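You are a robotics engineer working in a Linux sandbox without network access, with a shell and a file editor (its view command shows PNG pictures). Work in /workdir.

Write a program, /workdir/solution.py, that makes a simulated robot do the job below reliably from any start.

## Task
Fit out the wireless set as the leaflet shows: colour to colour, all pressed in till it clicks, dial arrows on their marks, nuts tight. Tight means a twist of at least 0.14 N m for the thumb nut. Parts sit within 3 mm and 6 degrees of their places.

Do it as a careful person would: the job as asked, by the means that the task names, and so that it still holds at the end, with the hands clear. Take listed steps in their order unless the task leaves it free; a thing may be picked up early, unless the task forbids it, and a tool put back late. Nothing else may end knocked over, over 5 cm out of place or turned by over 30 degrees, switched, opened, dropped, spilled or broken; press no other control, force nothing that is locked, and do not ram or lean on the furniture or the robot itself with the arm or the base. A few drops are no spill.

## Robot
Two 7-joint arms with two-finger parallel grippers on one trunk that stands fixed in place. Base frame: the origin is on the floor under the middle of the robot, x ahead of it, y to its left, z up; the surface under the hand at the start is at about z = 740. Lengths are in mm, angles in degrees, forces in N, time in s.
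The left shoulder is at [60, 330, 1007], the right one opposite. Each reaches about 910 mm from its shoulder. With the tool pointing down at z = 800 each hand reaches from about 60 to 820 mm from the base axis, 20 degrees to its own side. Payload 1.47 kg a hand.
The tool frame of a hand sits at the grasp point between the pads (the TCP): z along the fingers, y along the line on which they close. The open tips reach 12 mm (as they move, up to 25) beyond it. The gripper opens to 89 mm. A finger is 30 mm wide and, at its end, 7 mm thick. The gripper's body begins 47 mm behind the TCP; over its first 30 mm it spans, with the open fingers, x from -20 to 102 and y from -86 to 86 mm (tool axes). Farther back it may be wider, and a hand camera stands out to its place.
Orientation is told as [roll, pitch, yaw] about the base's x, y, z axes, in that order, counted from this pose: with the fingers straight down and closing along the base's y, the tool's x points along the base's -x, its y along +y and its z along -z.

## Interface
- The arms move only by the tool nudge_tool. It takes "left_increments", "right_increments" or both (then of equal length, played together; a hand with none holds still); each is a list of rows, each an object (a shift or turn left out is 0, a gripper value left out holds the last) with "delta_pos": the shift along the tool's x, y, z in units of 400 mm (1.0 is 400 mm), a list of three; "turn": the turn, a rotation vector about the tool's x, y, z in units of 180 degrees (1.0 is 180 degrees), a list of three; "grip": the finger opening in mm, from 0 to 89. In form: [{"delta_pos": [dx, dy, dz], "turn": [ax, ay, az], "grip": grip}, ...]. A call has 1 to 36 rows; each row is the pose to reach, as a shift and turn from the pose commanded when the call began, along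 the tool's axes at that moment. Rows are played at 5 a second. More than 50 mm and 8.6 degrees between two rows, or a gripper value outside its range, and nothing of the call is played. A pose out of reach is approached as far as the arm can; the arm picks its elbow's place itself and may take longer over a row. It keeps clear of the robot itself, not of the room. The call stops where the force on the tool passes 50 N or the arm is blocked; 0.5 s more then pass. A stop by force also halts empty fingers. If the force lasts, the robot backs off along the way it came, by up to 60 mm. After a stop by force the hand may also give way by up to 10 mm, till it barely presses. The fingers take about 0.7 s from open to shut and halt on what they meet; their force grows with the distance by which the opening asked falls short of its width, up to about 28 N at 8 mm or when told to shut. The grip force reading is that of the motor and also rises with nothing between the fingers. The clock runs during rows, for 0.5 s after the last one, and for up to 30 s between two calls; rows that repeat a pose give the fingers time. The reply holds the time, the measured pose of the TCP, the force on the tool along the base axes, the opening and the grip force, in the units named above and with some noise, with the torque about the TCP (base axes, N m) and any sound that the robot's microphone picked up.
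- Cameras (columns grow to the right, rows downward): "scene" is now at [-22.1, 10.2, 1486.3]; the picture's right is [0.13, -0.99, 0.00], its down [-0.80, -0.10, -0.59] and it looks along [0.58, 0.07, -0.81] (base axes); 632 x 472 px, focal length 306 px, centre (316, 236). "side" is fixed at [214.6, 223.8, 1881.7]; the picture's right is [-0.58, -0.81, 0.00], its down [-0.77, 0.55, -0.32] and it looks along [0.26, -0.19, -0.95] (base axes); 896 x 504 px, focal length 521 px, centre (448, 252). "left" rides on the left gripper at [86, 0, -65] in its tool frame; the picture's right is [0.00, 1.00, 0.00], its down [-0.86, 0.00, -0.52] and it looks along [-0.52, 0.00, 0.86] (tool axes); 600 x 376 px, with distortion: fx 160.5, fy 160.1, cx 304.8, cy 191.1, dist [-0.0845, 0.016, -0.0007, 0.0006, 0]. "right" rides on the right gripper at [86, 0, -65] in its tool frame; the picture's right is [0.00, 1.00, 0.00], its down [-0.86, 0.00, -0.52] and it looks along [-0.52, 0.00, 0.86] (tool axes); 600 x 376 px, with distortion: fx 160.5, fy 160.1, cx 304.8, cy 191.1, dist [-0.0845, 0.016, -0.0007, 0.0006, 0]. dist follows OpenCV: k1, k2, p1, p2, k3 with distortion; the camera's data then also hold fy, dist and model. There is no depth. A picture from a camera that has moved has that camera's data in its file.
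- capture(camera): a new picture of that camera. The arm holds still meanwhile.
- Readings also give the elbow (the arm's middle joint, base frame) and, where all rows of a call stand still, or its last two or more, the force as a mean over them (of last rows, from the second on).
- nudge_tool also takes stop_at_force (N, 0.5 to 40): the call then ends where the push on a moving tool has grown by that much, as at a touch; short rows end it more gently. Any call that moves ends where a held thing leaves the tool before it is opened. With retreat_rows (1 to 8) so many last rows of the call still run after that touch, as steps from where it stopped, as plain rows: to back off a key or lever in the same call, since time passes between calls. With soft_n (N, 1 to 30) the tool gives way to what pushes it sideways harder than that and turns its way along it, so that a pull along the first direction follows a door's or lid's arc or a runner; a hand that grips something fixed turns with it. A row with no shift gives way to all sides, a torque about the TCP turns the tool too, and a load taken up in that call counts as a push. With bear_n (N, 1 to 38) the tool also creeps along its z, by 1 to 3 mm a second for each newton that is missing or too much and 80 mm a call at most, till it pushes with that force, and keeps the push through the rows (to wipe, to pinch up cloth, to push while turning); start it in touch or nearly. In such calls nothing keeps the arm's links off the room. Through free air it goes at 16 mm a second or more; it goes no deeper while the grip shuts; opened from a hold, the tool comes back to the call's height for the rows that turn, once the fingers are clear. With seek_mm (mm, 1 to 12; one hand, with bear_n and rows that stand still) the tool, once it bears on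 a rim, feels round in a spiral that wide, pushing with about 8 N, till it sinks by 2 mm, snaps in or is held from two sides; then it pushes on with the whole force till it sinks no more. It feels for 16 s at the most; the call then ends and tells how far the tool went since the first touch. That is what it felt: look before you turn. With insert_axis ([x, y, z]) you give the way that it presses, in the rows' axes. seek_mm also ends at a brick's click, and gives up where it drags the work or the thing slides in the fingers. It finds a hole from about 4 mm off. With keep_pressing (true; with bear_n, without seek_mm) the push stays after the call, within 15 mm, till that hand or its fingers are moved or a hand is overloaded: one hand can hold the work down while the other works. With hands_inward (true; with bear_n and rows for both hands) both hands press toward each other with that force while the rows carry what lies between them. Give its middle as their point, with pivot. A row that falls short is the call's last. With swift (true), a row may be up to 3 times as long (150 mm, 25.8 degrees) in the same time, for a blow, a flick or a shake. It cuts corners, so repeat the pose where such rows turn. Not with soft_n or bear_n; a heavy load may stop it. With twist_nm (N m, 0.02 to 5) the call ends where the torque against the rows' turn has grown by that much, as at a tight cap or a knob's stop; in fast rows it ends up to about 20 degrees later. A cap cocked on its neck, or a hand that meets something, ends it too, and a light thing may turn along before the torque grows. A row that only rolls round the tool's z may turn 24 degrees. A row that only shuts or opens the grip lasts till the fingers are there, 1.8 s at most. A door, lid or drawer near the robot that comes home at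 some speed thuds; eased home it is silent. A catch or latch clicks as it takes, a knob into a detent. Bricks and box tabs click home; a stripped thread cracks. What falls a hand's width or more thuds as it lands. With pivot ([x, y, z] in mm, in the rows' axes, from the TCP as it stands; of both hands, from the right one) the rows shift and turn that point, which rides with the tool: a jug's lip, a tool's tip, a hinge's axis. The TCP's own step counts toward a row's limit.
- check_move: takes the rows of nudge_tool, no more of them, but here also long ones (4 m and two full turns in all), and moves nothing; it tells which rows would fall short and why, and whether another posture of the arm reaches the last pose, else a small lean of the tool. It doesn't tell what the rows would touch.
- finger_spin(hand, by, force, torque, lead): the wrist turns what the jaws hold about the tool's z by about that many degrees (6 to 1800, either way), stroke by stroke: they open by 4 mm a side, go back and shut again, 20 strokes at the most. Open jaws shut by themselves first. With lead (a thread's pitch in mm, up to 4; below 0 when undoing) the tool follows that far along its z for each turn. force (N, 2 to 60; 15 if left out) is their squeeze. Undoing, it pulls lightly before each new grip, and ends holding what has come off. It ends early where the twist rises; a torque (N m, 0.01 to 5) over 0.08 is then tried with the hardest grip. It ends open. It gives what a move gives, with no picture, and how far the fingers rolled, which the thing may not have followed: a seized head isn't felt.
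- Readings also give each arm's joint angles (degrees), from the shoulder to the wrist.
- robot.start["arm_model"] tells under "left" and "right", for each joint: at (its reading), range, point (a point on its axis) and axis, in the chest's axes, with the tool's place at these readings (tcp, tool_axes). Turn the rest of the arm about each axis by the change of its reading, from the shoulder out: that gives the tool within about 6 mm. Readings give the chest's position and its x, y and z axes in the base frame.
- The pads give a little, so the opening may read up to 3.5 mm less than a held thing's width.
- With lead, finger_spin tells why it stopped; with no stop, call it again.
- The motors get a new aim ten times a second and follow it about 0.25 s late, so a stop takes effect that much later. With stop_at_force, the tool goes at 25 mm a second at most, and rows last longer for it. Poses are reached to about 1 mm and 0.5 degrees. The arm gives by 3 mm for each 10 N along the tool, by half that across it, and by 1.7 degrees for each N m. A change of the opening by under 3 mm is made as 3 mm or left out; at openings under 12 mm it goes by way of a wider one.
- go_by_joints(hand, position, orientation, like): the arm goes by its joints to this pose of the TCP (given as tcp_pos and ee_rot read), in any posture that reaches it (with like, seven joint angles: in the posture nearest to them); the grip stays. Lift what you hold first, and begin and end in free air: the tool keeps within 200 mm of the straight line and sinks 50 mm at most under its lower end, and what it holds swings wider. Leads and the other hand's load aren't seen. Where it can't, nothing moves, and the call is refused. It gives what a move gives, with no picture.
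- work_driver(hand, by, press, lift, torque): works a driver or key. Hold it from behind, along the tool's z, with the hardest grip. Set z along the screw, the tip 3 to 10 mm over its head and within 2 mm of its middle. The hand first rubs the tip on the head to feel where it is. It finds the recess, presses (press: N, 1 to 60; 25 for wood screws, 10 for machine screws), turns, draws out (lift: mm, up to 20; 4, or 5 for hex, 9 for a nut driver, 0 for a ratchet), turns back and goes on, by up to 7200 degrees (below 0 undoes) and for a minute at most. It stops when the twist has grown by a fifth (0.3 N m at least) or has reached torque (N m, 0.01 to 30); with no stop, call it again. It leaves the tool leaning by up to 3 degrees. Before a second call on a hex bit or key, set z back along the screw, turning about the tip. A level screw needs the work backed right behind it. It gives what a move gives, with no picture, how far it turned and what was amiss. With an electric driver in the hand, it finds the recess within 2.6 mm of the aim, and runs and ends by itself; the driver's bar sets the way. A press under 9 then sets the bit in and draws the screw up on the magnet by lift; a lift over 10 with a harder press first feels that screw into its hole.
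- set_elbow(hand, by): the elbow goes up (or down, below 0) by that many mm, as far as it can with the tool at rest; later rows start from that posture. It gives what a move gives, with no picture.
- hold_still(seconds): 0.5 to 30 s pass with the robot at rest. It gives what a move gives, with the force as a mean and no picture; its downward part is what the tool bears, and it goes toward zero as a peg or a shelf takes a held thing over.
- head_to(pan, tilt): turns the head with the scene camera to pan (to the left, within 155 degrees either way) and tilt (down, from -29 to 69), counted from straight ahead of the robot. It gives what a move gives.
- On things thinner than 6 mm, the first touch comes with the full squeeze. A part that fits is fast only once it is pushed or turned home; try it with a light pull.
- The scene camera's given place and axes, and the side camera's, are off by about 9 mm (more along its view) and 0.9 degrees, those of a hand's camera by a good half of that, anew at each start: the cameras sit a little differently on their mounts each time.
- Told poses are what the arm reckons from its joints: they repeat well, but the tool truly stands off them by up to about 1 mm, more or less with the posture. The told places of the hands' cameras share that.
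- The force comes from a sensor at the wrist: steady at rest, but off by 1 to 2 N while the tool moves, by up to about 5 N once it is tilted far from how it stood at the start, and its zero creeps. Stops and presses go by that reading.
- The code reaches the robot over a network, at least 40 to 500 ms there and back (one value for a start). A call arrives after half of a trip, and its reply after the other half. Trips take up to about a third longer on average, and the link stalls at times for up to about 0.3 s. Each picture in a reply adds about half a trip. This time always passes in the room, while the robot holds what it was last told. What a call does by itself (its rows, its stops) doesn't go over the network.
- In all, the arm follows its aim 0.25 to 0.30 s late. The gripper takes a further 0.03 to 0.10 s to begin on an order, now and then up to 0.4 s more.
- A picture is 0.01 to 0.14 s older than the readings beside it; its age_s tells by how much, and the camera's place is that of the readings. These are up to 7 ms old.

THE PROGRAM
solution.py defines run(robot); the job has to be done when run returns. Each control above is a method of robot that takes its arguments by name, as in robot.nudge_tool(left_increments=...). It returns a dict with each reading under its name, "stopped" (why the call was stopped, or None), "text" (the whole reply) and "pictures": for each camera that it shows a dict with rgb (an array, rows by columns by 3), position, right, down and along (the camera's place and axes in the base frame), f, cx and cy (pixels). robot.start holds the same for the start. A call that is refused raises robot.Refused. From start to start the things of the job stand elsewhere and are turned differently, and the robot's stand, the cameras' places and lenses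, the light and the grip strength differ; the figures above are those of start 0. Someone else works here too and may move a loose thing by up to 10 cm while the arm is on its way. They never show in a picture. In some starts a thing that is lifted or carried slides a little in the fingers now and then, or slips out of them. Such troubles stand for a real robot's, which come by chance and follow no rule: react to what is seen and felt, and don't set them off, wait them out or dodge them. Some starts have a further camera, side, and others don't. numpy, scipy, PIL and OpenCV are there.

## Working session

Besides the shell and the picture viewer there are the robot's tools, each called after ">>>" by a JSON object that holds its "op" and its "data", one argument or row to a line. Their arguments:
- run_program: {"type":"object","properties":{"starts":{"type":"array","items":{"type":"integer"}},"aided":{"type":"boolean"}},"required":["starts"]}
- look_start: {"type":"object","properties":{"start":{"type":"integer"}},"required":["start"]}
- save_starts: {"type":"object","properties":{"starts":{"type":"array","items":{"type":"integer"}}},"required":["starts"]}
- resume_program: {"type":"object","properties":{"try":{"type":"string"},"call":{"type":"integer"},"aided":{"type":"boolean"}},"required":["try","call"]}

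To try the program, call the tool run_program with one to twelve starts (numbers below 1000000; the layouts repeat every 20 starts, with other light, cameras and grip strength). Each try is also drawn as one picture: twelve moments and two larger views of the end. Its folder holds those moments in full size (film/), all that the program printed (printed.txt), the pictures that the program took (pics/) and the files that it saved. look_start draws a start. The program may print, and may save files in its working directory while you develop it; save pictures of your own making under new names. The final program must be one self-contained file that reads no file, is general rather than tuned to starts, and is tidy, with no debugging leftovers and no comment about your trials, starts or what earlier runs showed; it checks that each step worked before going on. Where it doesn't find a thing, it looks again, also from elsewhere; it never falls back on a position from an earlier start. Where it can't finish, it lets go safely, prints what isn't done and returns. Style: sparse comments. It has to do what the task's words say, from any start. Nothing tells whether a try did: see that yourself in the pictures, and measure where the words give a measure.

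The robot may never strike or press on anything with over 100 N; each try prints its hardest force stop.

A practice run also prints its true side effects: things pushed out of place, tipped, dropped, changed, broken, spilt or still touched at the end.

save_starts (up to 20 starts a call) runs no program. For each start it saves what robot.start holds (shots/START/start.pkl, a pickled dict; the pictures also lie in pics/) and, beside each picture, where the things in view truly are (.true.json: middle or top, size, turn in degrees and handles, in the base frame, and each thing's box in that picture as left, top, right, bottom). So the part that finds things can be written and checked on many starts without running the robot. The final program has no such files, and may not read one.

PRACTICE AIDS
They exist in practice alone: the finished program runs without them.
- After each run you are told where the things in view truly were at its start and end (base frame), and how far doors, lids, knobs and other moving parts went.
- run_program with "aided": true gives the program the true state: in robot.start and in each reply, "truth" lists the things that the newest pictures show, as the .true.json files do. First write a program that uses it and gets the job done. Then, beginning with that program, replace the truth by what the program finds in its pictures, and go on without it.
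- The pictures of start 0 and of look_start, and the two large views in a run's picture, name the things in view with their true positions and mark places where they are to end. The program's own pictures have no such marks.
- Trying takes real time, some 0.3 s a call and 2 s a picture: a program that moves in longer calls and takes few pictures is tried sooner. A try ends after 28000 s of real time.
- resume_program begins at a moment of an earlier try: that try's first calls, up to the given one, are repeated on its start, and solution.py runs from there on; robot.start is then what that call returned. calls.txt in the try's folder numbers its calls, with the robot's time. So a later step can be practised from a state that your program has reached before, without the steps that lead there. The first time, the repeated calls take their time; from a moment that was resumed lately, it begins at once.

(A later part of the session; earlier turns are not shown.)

```bash
cd /workdir && cat src/j_arm.py
```

```text
# ---------------------------------------------------------------- the arms

CAMERA = pose(np.array([[0, 1, 0], [-0.8551, 0, -0.5184], [-0.5184, 0, 0.8551]]).T, [86, 0, -65])
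BODY = np.array([(x, y, -63, 17) for x in (-6, 6) for y in (-33, 0, 33)]
                + [(0, -20, -105, 33), (0, 20, -105, 33), (0, 0, -145, 46), (0, 0, -200, 47), (0, 0, -255, 50), (92, 0, -74, 19), (62, 0, -105, 18)], float)
LIMB = np.array([np.eye(7)[a] * (1 - share) + np.eye(7)[b] * share
                 for a, b, share in ((4, 3, 0), (4, 3, 0.25), (4, 3, 0.5), (4, 3, 0.75), (4, 3, 1), (2, 0, 0.1), (2, 0, 0.5))])
LIMB_RADII = np.array([70, 62, 62, 62, 68, 62, 62.0])
TRUNK = post(75, 700, 1070, 60, 330) + post(75, 700, 1070, 60, -330) + post(60, 700, 1560, -30, 0) + box((-300, 160), (-700, 700), (0, 745))


def finger_spheres(width):
    """Centres and radii of spheres that fill both fingers; the first eight are the tips' corners."""
    finger = [(x, y, 0, 0) for x in (-15, 15) for y in (0, 7)] + [(x, 3.5, 3.5, 3.5) for x in (-11.5, -4, 4, 11.5)]
    finger += [(x, 4.5, back, 4.5) for x in (-10.5, 0, 10.5) for back in (12, 22, 33)]
    finger += [(x, 8.5, back, 8.5) for x in (-5, 5) for back in (48, 61)] + [(0, 19, 62, 10), (0, 31, 72, 11)]
    return np.array([(x, side * (width / 2 + y), tip_reach(width) - back, r) for x, y, back, r in finger for side in (-1, 1)])


FINGERS = np.array([finger_spheres(width) for width in range(90)])


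def clearance(frames, spheres, world):
    return np.min(world.distance(carry(frames, spheres[..., :3])) - spheres[..., 3], axis=-1)


def balls(centres, radii):
    return Solids(pose(pos=centres), np.outer(radii, (0.95, 0.95, 0.9)), np.ones(len(radii)))


class Arm:
    def __init__(self, robot, hand, state):
        self.robot, self.hand, self.state, self.camera = robot, hand, state, Camera()
        self.kin = Kinematics(robot.start["arm_model"][hand], pose(np.array(state["chest axes"]).T, state["chest position"]))
        self.side = np.sign(self.kin.shoulder[1])
        self.aim, self.stopped, self.trail = self.tool, None, []
        self.load, self.hold, self.grasp, self.other = None, None, None, None

    @property
    def tool(self):
        return pose(from_angles(self.state[f"{self.hand}_ee_rot"]), self.state[f"{self.hand}_tcp_pos"])

    @property
    def q(self):
        return np.array(self.state[f"{self.hand}_joint angles"], float)

    @property
    def width(self):
        return self.state[f"{self.hand}_grip_width"]

    @property
    def force(self):
        return np.array(self.state[f"{self.hand}_contact_force"])

    @property
    def clicks(self):
        return self.state["clicks"]

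    def call(self, control, **arguments):
        try:
            reply = getattr(self.robot, control)(**arguments)
        except self.robot.Refused as refusal:
            raise Trouble(f"{control} was refused: {refusal}") from None
        self.state.update({key: value for key, value in reply.items() if key.startswith(HANDS)})
        self.listen(reply)
        self.stopped = reply["stopped"]
        if self.load:
            self.load.frame = self.tool @ self.hold

    def listen(self, reply):
        self.state["clicks"] += any(line.startswith("heard") and ("snap" in line or "click" in line) for line in reply["text"].splitlines())

    def capture(self):
        reply = self.robot.capture(camera=self.hand)
        self.listen(reply)
        return View(self.camera, reply["pictures"][self.hand], self.tool, self.width)

    def rows(self, targets, grip=None, step=30.0):
        """Rows that lead from the commanded pose through the targets."""
        frames = [self.aim]
        for target in targets:
            start, way = frames[-1], untwist(inverse(frames[-1]) @ target)
            count = int(max(1, np.ceil(np.linalg.norm(way[:3]) / step), np.ceil(np.linalg.norm(way[3:]) / min(8, step))))
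            frames += [between(start, target, (k + 1) / count) for k in range(count)]
        if len(frames) > 37:
            return self.rows(targets, grip, step * 1.1)
        ways = [untwist(inverse(self.aim) @ frame) for frame in frames[1:]]
        extra = {} if grip is None else {"grip": float(np.clip(grip, 0, 89))}
        return [{"delta_pos": (way[:3] / 400).tolist(), "turn": (way[3:] / 180).tolist(), **extra} for way in ways]

    def arrive(self, target):
        miss = untwist(inverse(target) @ self.tool)
        there = not self.stopped and np.linalg.norm(miss[:3]) < 1.6 and np.linalg.norm(miss[3:]) < 1
        self.aim = target if there else self.tool
        return there

    def nudge(self, *targets, grip=None, step=30.0, **options):
        """Move in straight lines; gives whether the tool got there."""
        self.call("nudge_tool", **{f"{self.hand}_increments": self.rows(targets, grip, step)}, **options)
        return self.arrive(targets[-1])

    def move(self, *targets, grip=None, step=10.0):
        """Move through free air, and make up for a miss."""
        if not (self.nudge(*targets, grip=grip, step=step) or self.stopped):
            self.nudge(targets[-1], step=step)
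        if self.stopped:
            raise Trouble(f"the {self.hand} hand was stopped: {self.stopped}")

    def bear(self, force, seek):
        """Feel downward for a hole and push into it."""
        down = (-self.aim[2, :3]).tolist()
        self.call("nudge_tool", **{f"{self.hand}_increments": self.rows([self.aim] * 3)}, bear_n=force, seek_mm=seek, insert_axis=down)
        self.aim = self.tool

    def touch(self, depth, force=4):
        """Go down slowly, by so much at most, till something is felt."""
        self.nudge(shifted(self.aim, -depth * Z), stop_at_force=force, step=1.3)

    def push(self, force, depth=12.0):
        """Press down in steps till it clicks, steering against the arm's sideways give; gives how far the tool sank."""
        start, zero, clicks = self.tool, self.force, self.clicks
        target = shifted(self.aim, -5 * Z)
        for _ in range(14):
            self.nudge(target, target, step=2.5)
            self.aim = self.tool if self.stopped else target
            load, sunk = self.force - zero, start[2, 3] - self.tool[2, 3]
            here = shifted(start, -sunk * Z)
            if self.stopped or self.clicks > clicks or load[2] > force - 1.5 or sunk > depth:
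                break
            lead = untwist(inverse(self.tool) @ shifted(target, 0.3 * load * (1, 1, 0)))
            target = here @ twist(lead * min(load[2] + 8, force) / load[2]) if load[2] > 4 else shifted(target, -4 * Z)
        stopped = self.stopped
        self.nudge(here, step=5)
        self.stopped = self.stopped or stopped
        return sunk

    def grip(self, width):
        self.call("nudge_tool", **{f"{self.hand}_increments": [{"grip": float(np.clip(width, 0, 89))}]})

    def spheres(self):
        load = [] if self.load is None else [np.pad(carry(self.hold, self.load.kind.shape.skin[::5, :3]), ((0, 0), (0, 1)), constant_values=3)]
        return np.concatenate([finger_spheres(self.width)[np.r_[0:8, 34:46]], BODY] + load)

    def solids(self):
        limb = balls(LIMB @ self.kin.forward(self.q)[1], LIMB_RADII)
        hand = (gripper_solids(self.width) + balls(BODY[6:, :3], BODY[6:, 3])).moved(self.tool)
        return limb + hand + (self.load.solids if self.load else Solids())

    def limb_clearance(self, places, world):
        return np.min((world + TRUNK).distance(LIMB[:5] @ places) - LIMB_RADII[:5], axis=-1)

    def reach(self, tools, world, near=None, step=10.0, cling=1.0, spare=4.0):
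        """For each tool pose the cost of its best posture (infinite without one), and that posture."""
        costs, best = np.full(len(tools), np.inf), np.zeros((len(tools), 7))
        index, q, slack = self.kin.postures(tools, step) if len(tools) else ([], None, None)
        if not len(index):
            return costs, best
        places, room = self.kin.forward(q)[1], np.minimum(q - self.kin.low, self.kin.high - q)
        cost = (np.sum((np.maximum(25 - room, 0) / 12) ** 2, axis=1) + (np.maximum(30 - slack, 0) / 16) ** 2 + (np.maximum(slack - 390, 0) / 45) ** 2
                + (np.maximum(20 - np.abs(q[:, 5]), 0) / 12) ** 2 + (np.maximum(1300 - places[:, 3, 2], 0) / 170) ** 2
                + (np.maximum(8 - np.abs(q[:, 1]), 0) / 8) ** 2 + (q[:, 2] / 80) ** 2 + np.abs(q[:, 4]) / 200)
        if near is not None:
            cost += cling * (np.max(np.abs(q - near), axis=1) / 100 + np.sum(np.abs(q - near)[:, :6], axis=1) / 300)
        order = np.lexsort((cost, index))
        order = order[(np.arange(len(order)) - np.searchsorted(index[order], index[order]) < 6) & (slack[order] > spare) & (room[order].min(axis=1) > 6)]
        order = order[self.limb_clearance(places[order], world[(world.halves.max(axis=1) > 50) | (world.frames[:, 2, 3] > 920)]) > 8][::-1]
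        costs[index[order]], best[index[order]] = cost[order], q[order]
        return costs, best

    def room_at(self, q, world):
        """The tool's places in these postures, and how far the arm keeps from things and from itself."""
        tools, places = self.kin.forward(q)
        spheres = self.spheres()
        points = carry(tools, spheres[:, :3])
        own = np.linalg.norm(points[:, :, None] - (LIMB[3:] @ places)[:, None], axis=-1) - LIMB_RADII[3:]
        hand = np.minimum((world + TRUNK).distance(points), own.min(axis=-1) + 20) - spheres[:, 3]
        return tools[:, :3, 3], np.minimum(hand.min(axis=-1), self.limb_clearance(places, world))

    def way_cost(self, a, b, world, bounds):
        """What it costs to turn the joints evenly from a to b: more for passing near things, infinite for coming too near."""
        turn = np.abs(b - a).max()
        points, gap = self.room_at(np.linspace(a, b, int(turn / 4) + 3), world)
        gone = np.linspace(0, 1, len(gap)) * (np.linalg.norm(points[-1] - points[0]) + turn)
        need, wish = (np.minimum(most, np.minimum(gap[0] + rate * gone, gap[-1] + rate * gone[::-1]) - 3) for most, rate in ((16, 0.1), (45, 0.25)))
        outside = 0 if bounds is None else np.sum(~bounds(points) & (np.minimum(gone, gone[::-1]) > 70))
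        return turn + 40 + np.maximum(wish - gap, 0).sum() + 30 * outside if np.all(gap >= need) else np.inf

    def stations(self, start, goal, world, spare):
        """Postures by which a way may pass: above its ends, high over the table, where the arm came by, and so many at random."""
        dice, found = np.random.default_rng(spare), []
        for q, tool in zip((start, goal), self.kin.forward([start, goal])[0]):
            inward = unit((np.array([480, self.side * 100, 0]) - tool[:3, 3]) * (1, 1, 0))
            lifts = shifted(tool, np.array([(up * Z + aside * inward) for up in (0, 50, 110, 190, 280) for aside in (0, 60, 140)])[1:])
            found += [self.reach(lifts, world, q, 4.0, 3.0)]
        high = pose(spin(Z, np.arange(0, 360, 45))[:, None] @ TOOL_DOWN, [(430, self.side * y, 1080) for y in (0, 180, 360)])
        found += [self.reach(high.reshape(-1, 4, 4), world, (start + goal) / 2)]
        anywhere = np.linspace(start, goal, spare) + dice.normal(0, 25, (spare, 7))
        anywhere = anywhere[(self.kin.margin(anywhere) > 8) & np.all(self.kin.forward(anywhere)[0][:, (0, 2), 3] > (230, 900), axis=1)]
        postures = np.concatenate([q[np.isfinite(cost)] for cost, q in found] + [anywhere])
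        points, gap = self.room_at(postures, world)
        return [*postures[(gap > 20) & (points[:, 2] < 1250)], *self.trail[-8:]]

    def find_way(self, goal, world, bounds):
        """The postures along the cheapest clear way to the goal; a stretch is checked only once a way needs it."""
        start = self.q
        if self.way_cost(start, goal, world, bounds) < np.abs(goal - start).max() + 80:
            return [goal]
        for spare in (0, 400):
            nodes = [start, goal, *self.stations(start, goal, world, spare)]
            costs, known = np.abs(np.array(nodes)[:, None] - nodes).max(axis=-1) + 40, set()
            while len(known) < 200 + spare:
                before, way = dijkstra(costs, indices=1, return_predecessors=True)[1], [0]
                while way[-1] not in (1, -9999):
                    way.append(before[way[-1]])
                if way[-1] != 1:
                    break
                unknown = [pair for pair in zip(way, way[1:]) if pair not in known]
                if not unknown:
                    return [nodes[k] for k in way[1:]]
                for a, b in sorted(unknown, key=min):
                    costs[a, b] = costs[b, a] = self.way_cost(nodes[a], nodes[b], world, bounds)
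                    known.add((a, b))
                    if np.isinf(costs[a, b]):
                        break
        raise Trouble("no clear way")

    def astray(self, q):
        """Whether the arm is far from this posture; the first and third joints may stand in for each other."""
        off = self.q - q
        return np.abs(np.r_[off[[1, 3, 4, 5, 6]], off[0] + off[2], off[0] / 3]).max() > 15

    def swing(self, q, tool):
        """Go by the joints, in stages short enough to keep near straight lines."""
        path, turn = self.kin.forward(np.linspace(self.q, q, 11))[0], np.abs(q - self.q).max()
        points = path[:, :3, 3]
        bulge = np.linalg.norm(points - np.linspace(points[0], points[-1], 11), axis=1).max()
        if bulge < 140 and points[:, 2].min() > points[[0, -1], 2].min() - 30:
            with suppress(Trouble):
                self.call("go_by_joints", hand=self.hand, position=tool[:3, 3].tolist(), orientation=to_angles(tool[:3, :3]), like=q.tolist())
                return self.arrive(tool)
        if turn < 30:
            before, after = self.room_at(np.array([self.q, q]), self.other.solids())[1]
            if after < min(before, 70):
                raise Trouble("the arms would come too close")
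            return self.nudge(*path[2:-1:2], tool, step=20, stop_at_force=8)
        half = (self.q + q) / 2
        self.swing(half, path[5])
        if not (self.stopped or self.astray(half)):
            self.swing(q, tool)

    def travel(self, q, tool, world, bounds, stages):
        """Follow a clear way of at most so many stages to the tool pose, planning anew where the arm strays from it."""
        for _ in range(3):
            way = self.find_way(q, world, bounds)
            if len(way) > stages:
                raise Trouble("the way is too winding")
            for via in way:
                self.trail.append(self.q)
                self.swing(via, tool if via is q else self.kin.forward(via)[0])
                if self.stopped:
                    raise Trouble(f"the {self.hand} arm was stopped: {self.stopped}")
                if self.astray(via):
                    break
            if np.abs(untwist(inverse(tool) @ self.tool)).max() < 5:
                return
        raise Trouble(f"the {self.hand} arm did not get there")
```

```bash
cd /workdir && cat src/m_look.py
```

```text
# ---------------------------------------------------------------- looking

PARKED, MOST_SWEEPS = (330, 440, 1130), 15
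VALVE_KEY = Shape(2).block((12.7, 13.1), (-1.5, 1.5), (-35, -21), "white").block((13, 19.5), (-1.5, 1.5), (-38.5, -35.5), "white")


def eye_pose(eye, yaw, down):
    """The tool pose that brings its camera to this place, looking along the yaw and so many degrees down."""
    rot = spin(Z, yaw) @ spin(Y, np.subtract(down, 58.8)) @ TOOL_DOWN
    return pose(rot, eye - turned(rot, CAMERA[:3, 3]))


def way_out(arm, tool, width, world, length=45.0):
    """The freest straight way out of this pose for the fingers, as a shift."""
    angles = np.arange(-90, 91, 10)
    ways = spin(Y, angles) @ -Z @ tool[:3, :3].T
    frames = shifted(tool, ways[:, None] * (length * np.linspace(0.15, 1, 9) ** 2)[:, None])
    gaps = np.minimum(clearance(frames, finger_spheres(width), world), clearance(frames, BODY, world))
    merit = np.minimum(gaps, 4).min(axis=1) + np.minimum(gaps, 20).mean(axis=1) / 5 + ways[:, 2] - np.abs(angles) / 150
    return length * ways[np.argmax(merit - np.minimum(arm.reach(frames[:, -1], Solids())[0], 50) / 10)]


def stiff(shift, turn, rot=np.eye(3)):
    """A stiffness for refine, from how far a pose may be off along and about the axes of rot."""
    axes = np.kron(np.eye(2), rot)
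    return axes @ np.diag(4 / np.square(np.r_[np.broadcast_to(shift, 3), np.broadcast_to(turn, 3)])) @ axes.T


def corrected(view, seen, true):
    """The view, moved so that what it showed at one frame lies at the other."""
    view = copy(view)
    view.told = true @ inverse(seen) @ view.told
    return view


def unseen_side(views, place):
    return 0.7 * Z - unit(sum((unit(view.eye - place) for view in views), 0 * Z) * (1, 1, 0))


def key_spin(kind, frame, views, cover, turns):
    """For each turn, how plainly the views show a valve's key there."""
    views = [corrected(view, shifted(frame, seen[:3, 3] - frame[:3, 3]), frame) for view in views
             for seen in refine(kind.shape, frame[None], [view], (2, 1.5, 1), cover, stiff(1.0, 0.2))]
    frames, cover = frame @ pose(spin(Z, turns)), cover + kind.shape.solids.grown(-1).moved(frame)
    return np.sqrt(edge_score(VALVE_KEY, frames, views, cover) * skin_score(VALVE_KEY, frames, views, cover))


def arrow_spin(kind, frame, views, cover, turns):
    """For each turn, how well the views' pictures of a dial's top match its arrow."""
    arrow = cv2.fillPoly(np.zeros((233, 233), np.uint8), [np.int32(np.multiply(ARROW, 8) + 116)], 1)
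    arrow = cv2.GaussianBlur(arrow.astype(np.float32), (0, 0), 6)[::4, ::4]
    face, total, weight = level_grid(pose(), 14.5, 14.5, 11, 0.5), np.zeros(len(turns)), 0.05
    within = (np.linalg.norm(face[..., :2], axis=-1) < 14.5).astype(np.float32)
    for view in views:
        facing = dot(unit(view.eye - frame[:3, 3]), frame[:3, 2])
        if facing > 0.35 and view.shows(carry(frame, face[within > 0][::20]), cover).mean() > 0.85:
            plans = (view.sample(view.project(level_grid(frame @ pose(spin(Z, turn)), 17.5, 17.5, 11, 0.5))).mean(axis=-1) for turn in turns)
            trust = (facing * 150 / np.linalg.norm(view.eye - frame[:3, 3])) ** 2
            total += trust * np.nan_to_num([cv2.matchTemplate(plan, arrow, cv2.TM_CCOEFF_NORMED, mask=within).max() for plan in plans], posinf=0)
            weight += trust
    return np.maximum(total / weight, 0) ** 2 * 0.6


def best_spin(kind, frame, views, cover, span=180):
    """The frame spun about its axis to where the arrow or key shows, and how plainly it shows."""
    turns = np.arange(-span, span, 1.0)
    scores = (key_spin if kind.sort == "valve" else arrow_spin)(kind, frame, views, cover, turns)
    return frame @ pose(spin(Z, turns[ndimage.gaussian_filter1d(scores, 2, mode="wrap").argmax()])), scores.max()


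class Lookout:
    """Keeps track of where things are, and moves the arms among them."""

    def __init__(self, robot):
        state = dict(robot.start, clicks=0)
        self.arms = [Arm(robot, hand, state) for hand in HANDS]
        self.arms[0].other, self.arms[1].other = self.arms[::-1]
        self.parts = [Part(seat.kind) for seat in leaflet()]
        self.room, self.planner, self.ghosts, self.sweeps = None, None, [], 0

    def loose(self):
        return [part for part in self.parts if not part.seat]

    def world(self, arm):
        things = self.planner.world() if self.planner else box((200, 1500), (-1500, 1500), (0, 1010))
        return things + arm.other.solids()

    def cover(self, part):
        """What may hide the part from a camera."""
        return self.planner.world(part).grown(-0.7).near(part.frame[:3, 3], 200)

    def go(self, arm, tool, then=None, stages=9):
        """Travel to the tool pose, in a posture that also suits the pose that is to follow."""
        world = self.world(arm)
        first, (q,) = arm.reach((tool if then is None else then)[None], world, arm.q, 2.5)
        second, (q,) = arm.reach(tool[None], world, q, 1.25, 6.0)
        if np.isinf(first + second):
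            raise Trouble("out of reach")
        arm.travel(q, tool, world, self.room.inside if arm.load else None, stages)

    def park(self, arm):
        tools = pose(spin(Z, np.arange(0, 360, 30)) @ TOOL_DOWN, np.multiply(PARKED, (1, arm.side, 1)))
        for _ in range(3):
            with suppress(Trouble):
                if np.linalg.norm((arm.tool - tools[0])[:3, 3]) > 20:
                    self.go(arm, tools[arm.reach(tools, Solids(), arm.q, cling=3.0)[0].argmin()])
                return
            arm.nudge(shifted(arm.aim, way_out(arm, arm.tool, arm.width, self.world(arm), 60)), stop_at_force=6, step=5)
        raise Trouble(f"the {arm.hand} arm is hemmed in")

    def use(self, arm):
        """Have the other arm keep out of this one's way."""
        if not arm.other.load:
            self.park(arm.other)

    def peek(self, arm, tool, room=0.0):
        """A picture from this pose, raised till the hand has so much room; none if the arm can't get there."""
        with suppress(Trouble):
            if arm.load:
                return []
            self.use(arm)
            if arm.width < 85:
                arm.grip(89)
            tools = shifted(tool, np.outer(np.arange(0, 150, 5), Z))
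            self.go(arm, tools[np.argmax(clearance(tools, arm.spheres(), self.planner.world()) > room)], stages=3)
            return [arm.capture()]
        return []

    def overview(self):
        """Views from high above, and the case's frame as they show it."""
        views = []
        for x, apart, yaw, down in ((314, 330, 0, 59), (560, 340, 180, 79), (480, 250, 180, 85), (640, 420, 180, 70)):
            for arm in self.arms:
                with suppress(Trouble):
                    self.go(arm, eye_pose([x, 70 + arm.side * apart, 1160], yaw, down))
                    views.append(arm.capture())
            if len(views) >= 4:
                case, likeness = spot_case(views)
                if likeness > 0.24 - 0.01 * len(views):
                    return views, case
        raise Trouble("the set was not found")

    def view_panel(self, case):
        views = []
        for arm in self.arms:
            for yaw, down in ((-100, 60), (-140, 85), (180, 50), (130, 85), (90, 75)):
                eye = case[:3, 3] + (-20, 80 * arm.side, PANEL) - 195 * spin(Z, arm.side * yaw) @ spin(Y, down) @ X
                views += self.peek(arm, eye_pose(np.minimum(eye, (self.room.far - 45, 1e4, 1e4)), arm.side * yaw, down), 38)
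        return views

    def tune_cameras(self, case):
        """Calibrate the hands' cameras on the panel; gives the case's frame."""
        views, guesses, cameras = [], [case], [arm.camera for arm in self.arms]
        for _ in range(2):
            views += self.view_panel(guesses[0])
            with suppress(Trouble):
                guesses = [spot_case(views)[0], case]
                case = tune(views, guesses, cameras)
                for camera in cameras:
                    balance(views, case, camera)
                return case
        raise Trouble("the panel was not recognised")

    def survey(self):
        """Find the set and the parts; look closer at what is doubtful, and again for what is missing."""
        views, case = self.overview()
        room = self.room = Room(case)
        room.extras = box((0, 1500), (-1500, 1500), (0, 865))
        self.planner = Planner(room, self.arms, self.parts)
        room.case = self.tune_cameras(case)
        room.trays = np.array([find_tray(views, room.case, end) for end in (-1, 1)])
        low = self.sweep()
        room.measure(views + low)
        room.measure_back(views + low, Solids())
        self.find(self.parts, low)
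        room.measure_back(views + low, union(part.solids for part in self.parts))
        for tries in range(3):
            for part in self.parts:
                if part.frame is not None and part.score < part.kind.sure * (1.15 if tries == 0 and "cream" in part.kind.name else 0.95):
                    with suppress(Trouble):
                        self.inspect(part)
            if tries == 2 or all(part.frame is not None for part in self.parts):
                break
            self.review()
        found = [part for part in self.parts if part.frame is not None]
        room.measure_back(views + low, union(part.solids for part in found))
        room.holders = union(HOLDERS[part.kind.name].moved(levelled(part.kind, part.frame)) for part in found
                             if part.kind.name in HOLDERS and room.level(part.frame[:3, 3]) == TRAY)

    def sweep(self):
        """Low views all over the table, from other places each time."""
        (_, right, _), (far, left, _) = self.room.spread()
        ahead, aside, down = ((0, 0, 74), (-40, 70, 88), (20, -60, 58))[self.sweeps % 3]
        self.sweeps += 1
        xs, ys = far + ahead - np.array([50, 150, 250, 350]), np.linspace(left + 30, right - 30, 6) + aside
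        lanes = [(self.arms[0], ys[2::-1]), (self.arms[1], ys[3:])]
        return [view for arm, own in lanes for lane, y in enumerate(own) for x in xs[::(-1) ** lane]
                for view in self.peek(arm, eye_pose([x, y, 898 + down], 180, down), 10)]

    def find(self, parts, views, near=None, ghosts=()):
        """Look for these parts in the views, all over the table or about a place, but not where the ghosts are."""
        room = self.room
        low, high = np.array([room.near, room.right, 0]), np.array([room.far + 70, room.left, PANEL + 1 if self.sweeps > 1 else TRAY + 1])
        if near is not None:
            low, high = np.maximum(low, near - 170), np.r_[np.minimum(high, near + 170)[:2], PANEL + 1]
        for part in parts:
            part.frame = None
        if parts and views and np.all(high - low > 40):
            find_parts(parts, [part for part in self.parts if part not in parts] + list(ghosts), views, room, low, high)

    def look(self, place, size, count, without=(), wanted=(), downs=(35, 52, 70), distances=(90, 125, 170)):
        """Pictures of a place from several sides, the first ones from about the wanted directions."""
        yaw, down, distance, aside, lower = np.array(list(itertools.product(range(0, 360, 30), downs, distances, (-35, 0, 35), (0, 15)))).T
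        rays, arms = spin(Z, yaw) @ spin(Y, down) @ X, [arm for arm in self.arms if not arm.load]
        eyes = place - rays * (distance + size)[:, None]
        tools, spheres = eye_pose(eyes, yaw + aside, down + lower), np.r_[finger_spheres(89)[np.r_[0:8, 34:46]], BODY]
        points, holder = place + np.r_[circle(5) * 0.6, [0.4 * Z]] * size, union(arm.solids() for arm in self.arms if arm.load)
        cover = self.planner.world(*without).grown(-0.7) + union(gripper_solids(arm.width).moved(arm.tool) for arm in self.arms if arm.load)
        cost = distance / 40 + np.abs(aside) / 50 + 8 * cover.near(place, 200).hide(*np.broadcast_arrays(points, eyes[:, None])).mean(axis=1)
        tips = carry(tools, spheres[:8, :3])
        cost[(clearance(tools, spheres, self.planner.world() + holder.grown(25) + TRUNK) < 15) | np.any(tips[..., 2] < self.room.level(tips) + 40, axis=1)] = np.inf
        views, wanted = [], list(wanted)
        for _ in range(count + 4):
            total = cost + (angle_between(-rays, wanted[len(views)]) / 12 if len(views) < len(wanted) else 0)
            best = np.argsort(total)[:200]
            costs = np.array([arm.reach(tools[best], self.room.walls() + holder.grown(30), arm.q)[0] + total[best]
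                              + 2 * (bool(views) and arm.camera is not views[-1].camera) for arm in arms])
            if np.isinf(costs.min()):
                break
            pick = best[costs.min(axis=0).argmin()]
            new = self.peek(arms[costs.min(axis=1).argmin()], tools[pick])
            cost += (9 if new else 2) * np.maximum(1 - angle_between(rays, rays[pick]) / 100, 0) ** 2
            cost[pick], views = np.inf, views + new
            if len(views) == count:
                break
        return views

    def size_up(self, part, views):
        """Fit the part afresh near where it was taken to be; gives whether it is there."""
        kind, place = part.kind, part.frame[:3, 3]
        cover, ground = self.cover(part), self.planner.ground(part).near(place, 90)
        if not views:
            return False
        fits = [polish(kind, part.frame[None], views, cover, ground)]
        if kind.sort == "coil":
            fits.append(polish(kind, fits[0][0] @ pose(spin(X, np.arange(20, 360, 20))), views, cover, ground))
        if fits[0][1] < kind.sure or kind.sort in ("nut", "knob", "dial", "plug"):
            patch = kind.patches[0]
            fits.append(fit_at(kind, patch, carry(fits[0][0], patch.anchors).mean(axis=0), views, cover, ground))
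        frame, part.score = max(fits, key=lambda fit: fit[1])
        part.score *= self.room.belief(frame[:3, 3])
        there = part.score > kind.sure * max(0.6, 0.8 - 0.05 * part.troubles)
        if there:
            part.frame = frame
        return there

    def inspect(self, part):
        """Make sure of the poses of the part and its neighbours from close by; gives the views."""
        kind, place, axis = part.kind, part.frame[:3, 3], part.frame[:3, 2]
        ends = [axis + 0.6 * Z, 0.6 * Z - axis] if kind.name == "knob" and abs(axis[2]) < 0.6 else []
        views = self.look(place, kind.size, 3, without=[part], wanted=ends)
        there = self.size_up(part, views)
        if 0.5 * kind.sure < part.score < 0.9 * kind.sure:
            views += self.look(place, kind.size, 2, without=[part], wanted=[unseen_side(views, place)])
            there = self.size_up(part, views)
        if not there:
            self.lose(part)
            self.seek_near(part, place)
            raise Trouble(f"the {kind.name} was not where it had been seen")
        for other in self.loose():
            if other is not part and other.solids.distance(place) < kind.size + 35 and not self.size_up(other, views):
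                frame = other.frame
                self.find([other], views, place)
                other.frame = other.frame if other.frame is not None and other.score > other.kind.sure else frame
        return views

    def find_key(self, part, views):
        """Spin the part's frame to its arrow or key; gives whether that was seen."""
        kind, place = part.kind, part.frame[:3, 3]
        if part.frame[2, 2] < (0.97 if kind.sort == "valve" else 0.3):
            return False
        for _ in range(3):
            frame, plainness = best_spin(kind, part.frame, views, self.cover(part))
            if plainness > 0.3:
                break
            views += self.look(place, kind.size, 1, without=[part], wanted=[unseen_side(views, place)])
        else:
            return False
        if kind.sort == "valve":
            views += self.look(carry(frame, [(17, 0, -32)])[0], 10, 1, without=[part], wanted=[frame[:3, 0] + 0.7 * Z])
            frame = best_spin(kind, frame, views, self.cover(part), 25)[0]
        part.frame = frame
        return True

    def lose(self, part):
        self.ghosts.append(Part(part.kind, part.frame))
        part.frame = None

    def seek_near(self, part, place):
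        place = place * (1, 1, 0) + (self.room.level(place) + 15) * Z
        self.find([part], self.look(place, 70, 4, downs=(55, 75), distances=(130, 160)), place)

    def follow_case(self, views, start=None, reaches=(5, 3, 2)):
        """The case's frame as these views show it, if they do."""
        cover = union(part.solids for part in self.parts).grown(1).moved(inverse(self.room.case))
        case, agreeing = calibrate(views, self.room.case if start is None else start, (), reaches, cover)
        return (case, True) if agreeing.sum() > 25 and agreeing.mean() > 0.5 else (self.room.case, False)

    def review(self):
        """Sweep the table again: follow the case, check the loose parts and look for the missing ones."""
        views, room = self.sweep(), self.room
        close = best_views(views, room.case[:3, 3] + PANEL * Z, Solids(), 6)
        case, seen = self.follow_case(close)
        if not seen:
            case = self.follow_case(close, spot_case(close)[0], (12, 8, 5, 3, 2))[0]
        for part in self.parts:
            if part.seat:
                part.frame = case @ inverse(room.case) @ part.frame
        room.case = case
        lost = [part for part in self.loose() if part.frame is None or not self.size_up(part, best_views(views, part.frame[:3, 3], self.cover(part), 6))]
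        self.find(lost, views, ghosts=self.ghosts)
        self.ghosts = []

    def locate(self, kind):
        """The loose part of this kind that was seen best; sweeps the table for it if need be."""
        for tries in range(4):
            seen = [part for part in self.loose() if part.kind is kind and part.frame is not None]
            if seen:
                return max(seen, key=lambda part: part.score - part.troubles / 10)
            if tries < 3 and self.sweeps < MOST_SWEEPS:
                self.review()
        return None
```

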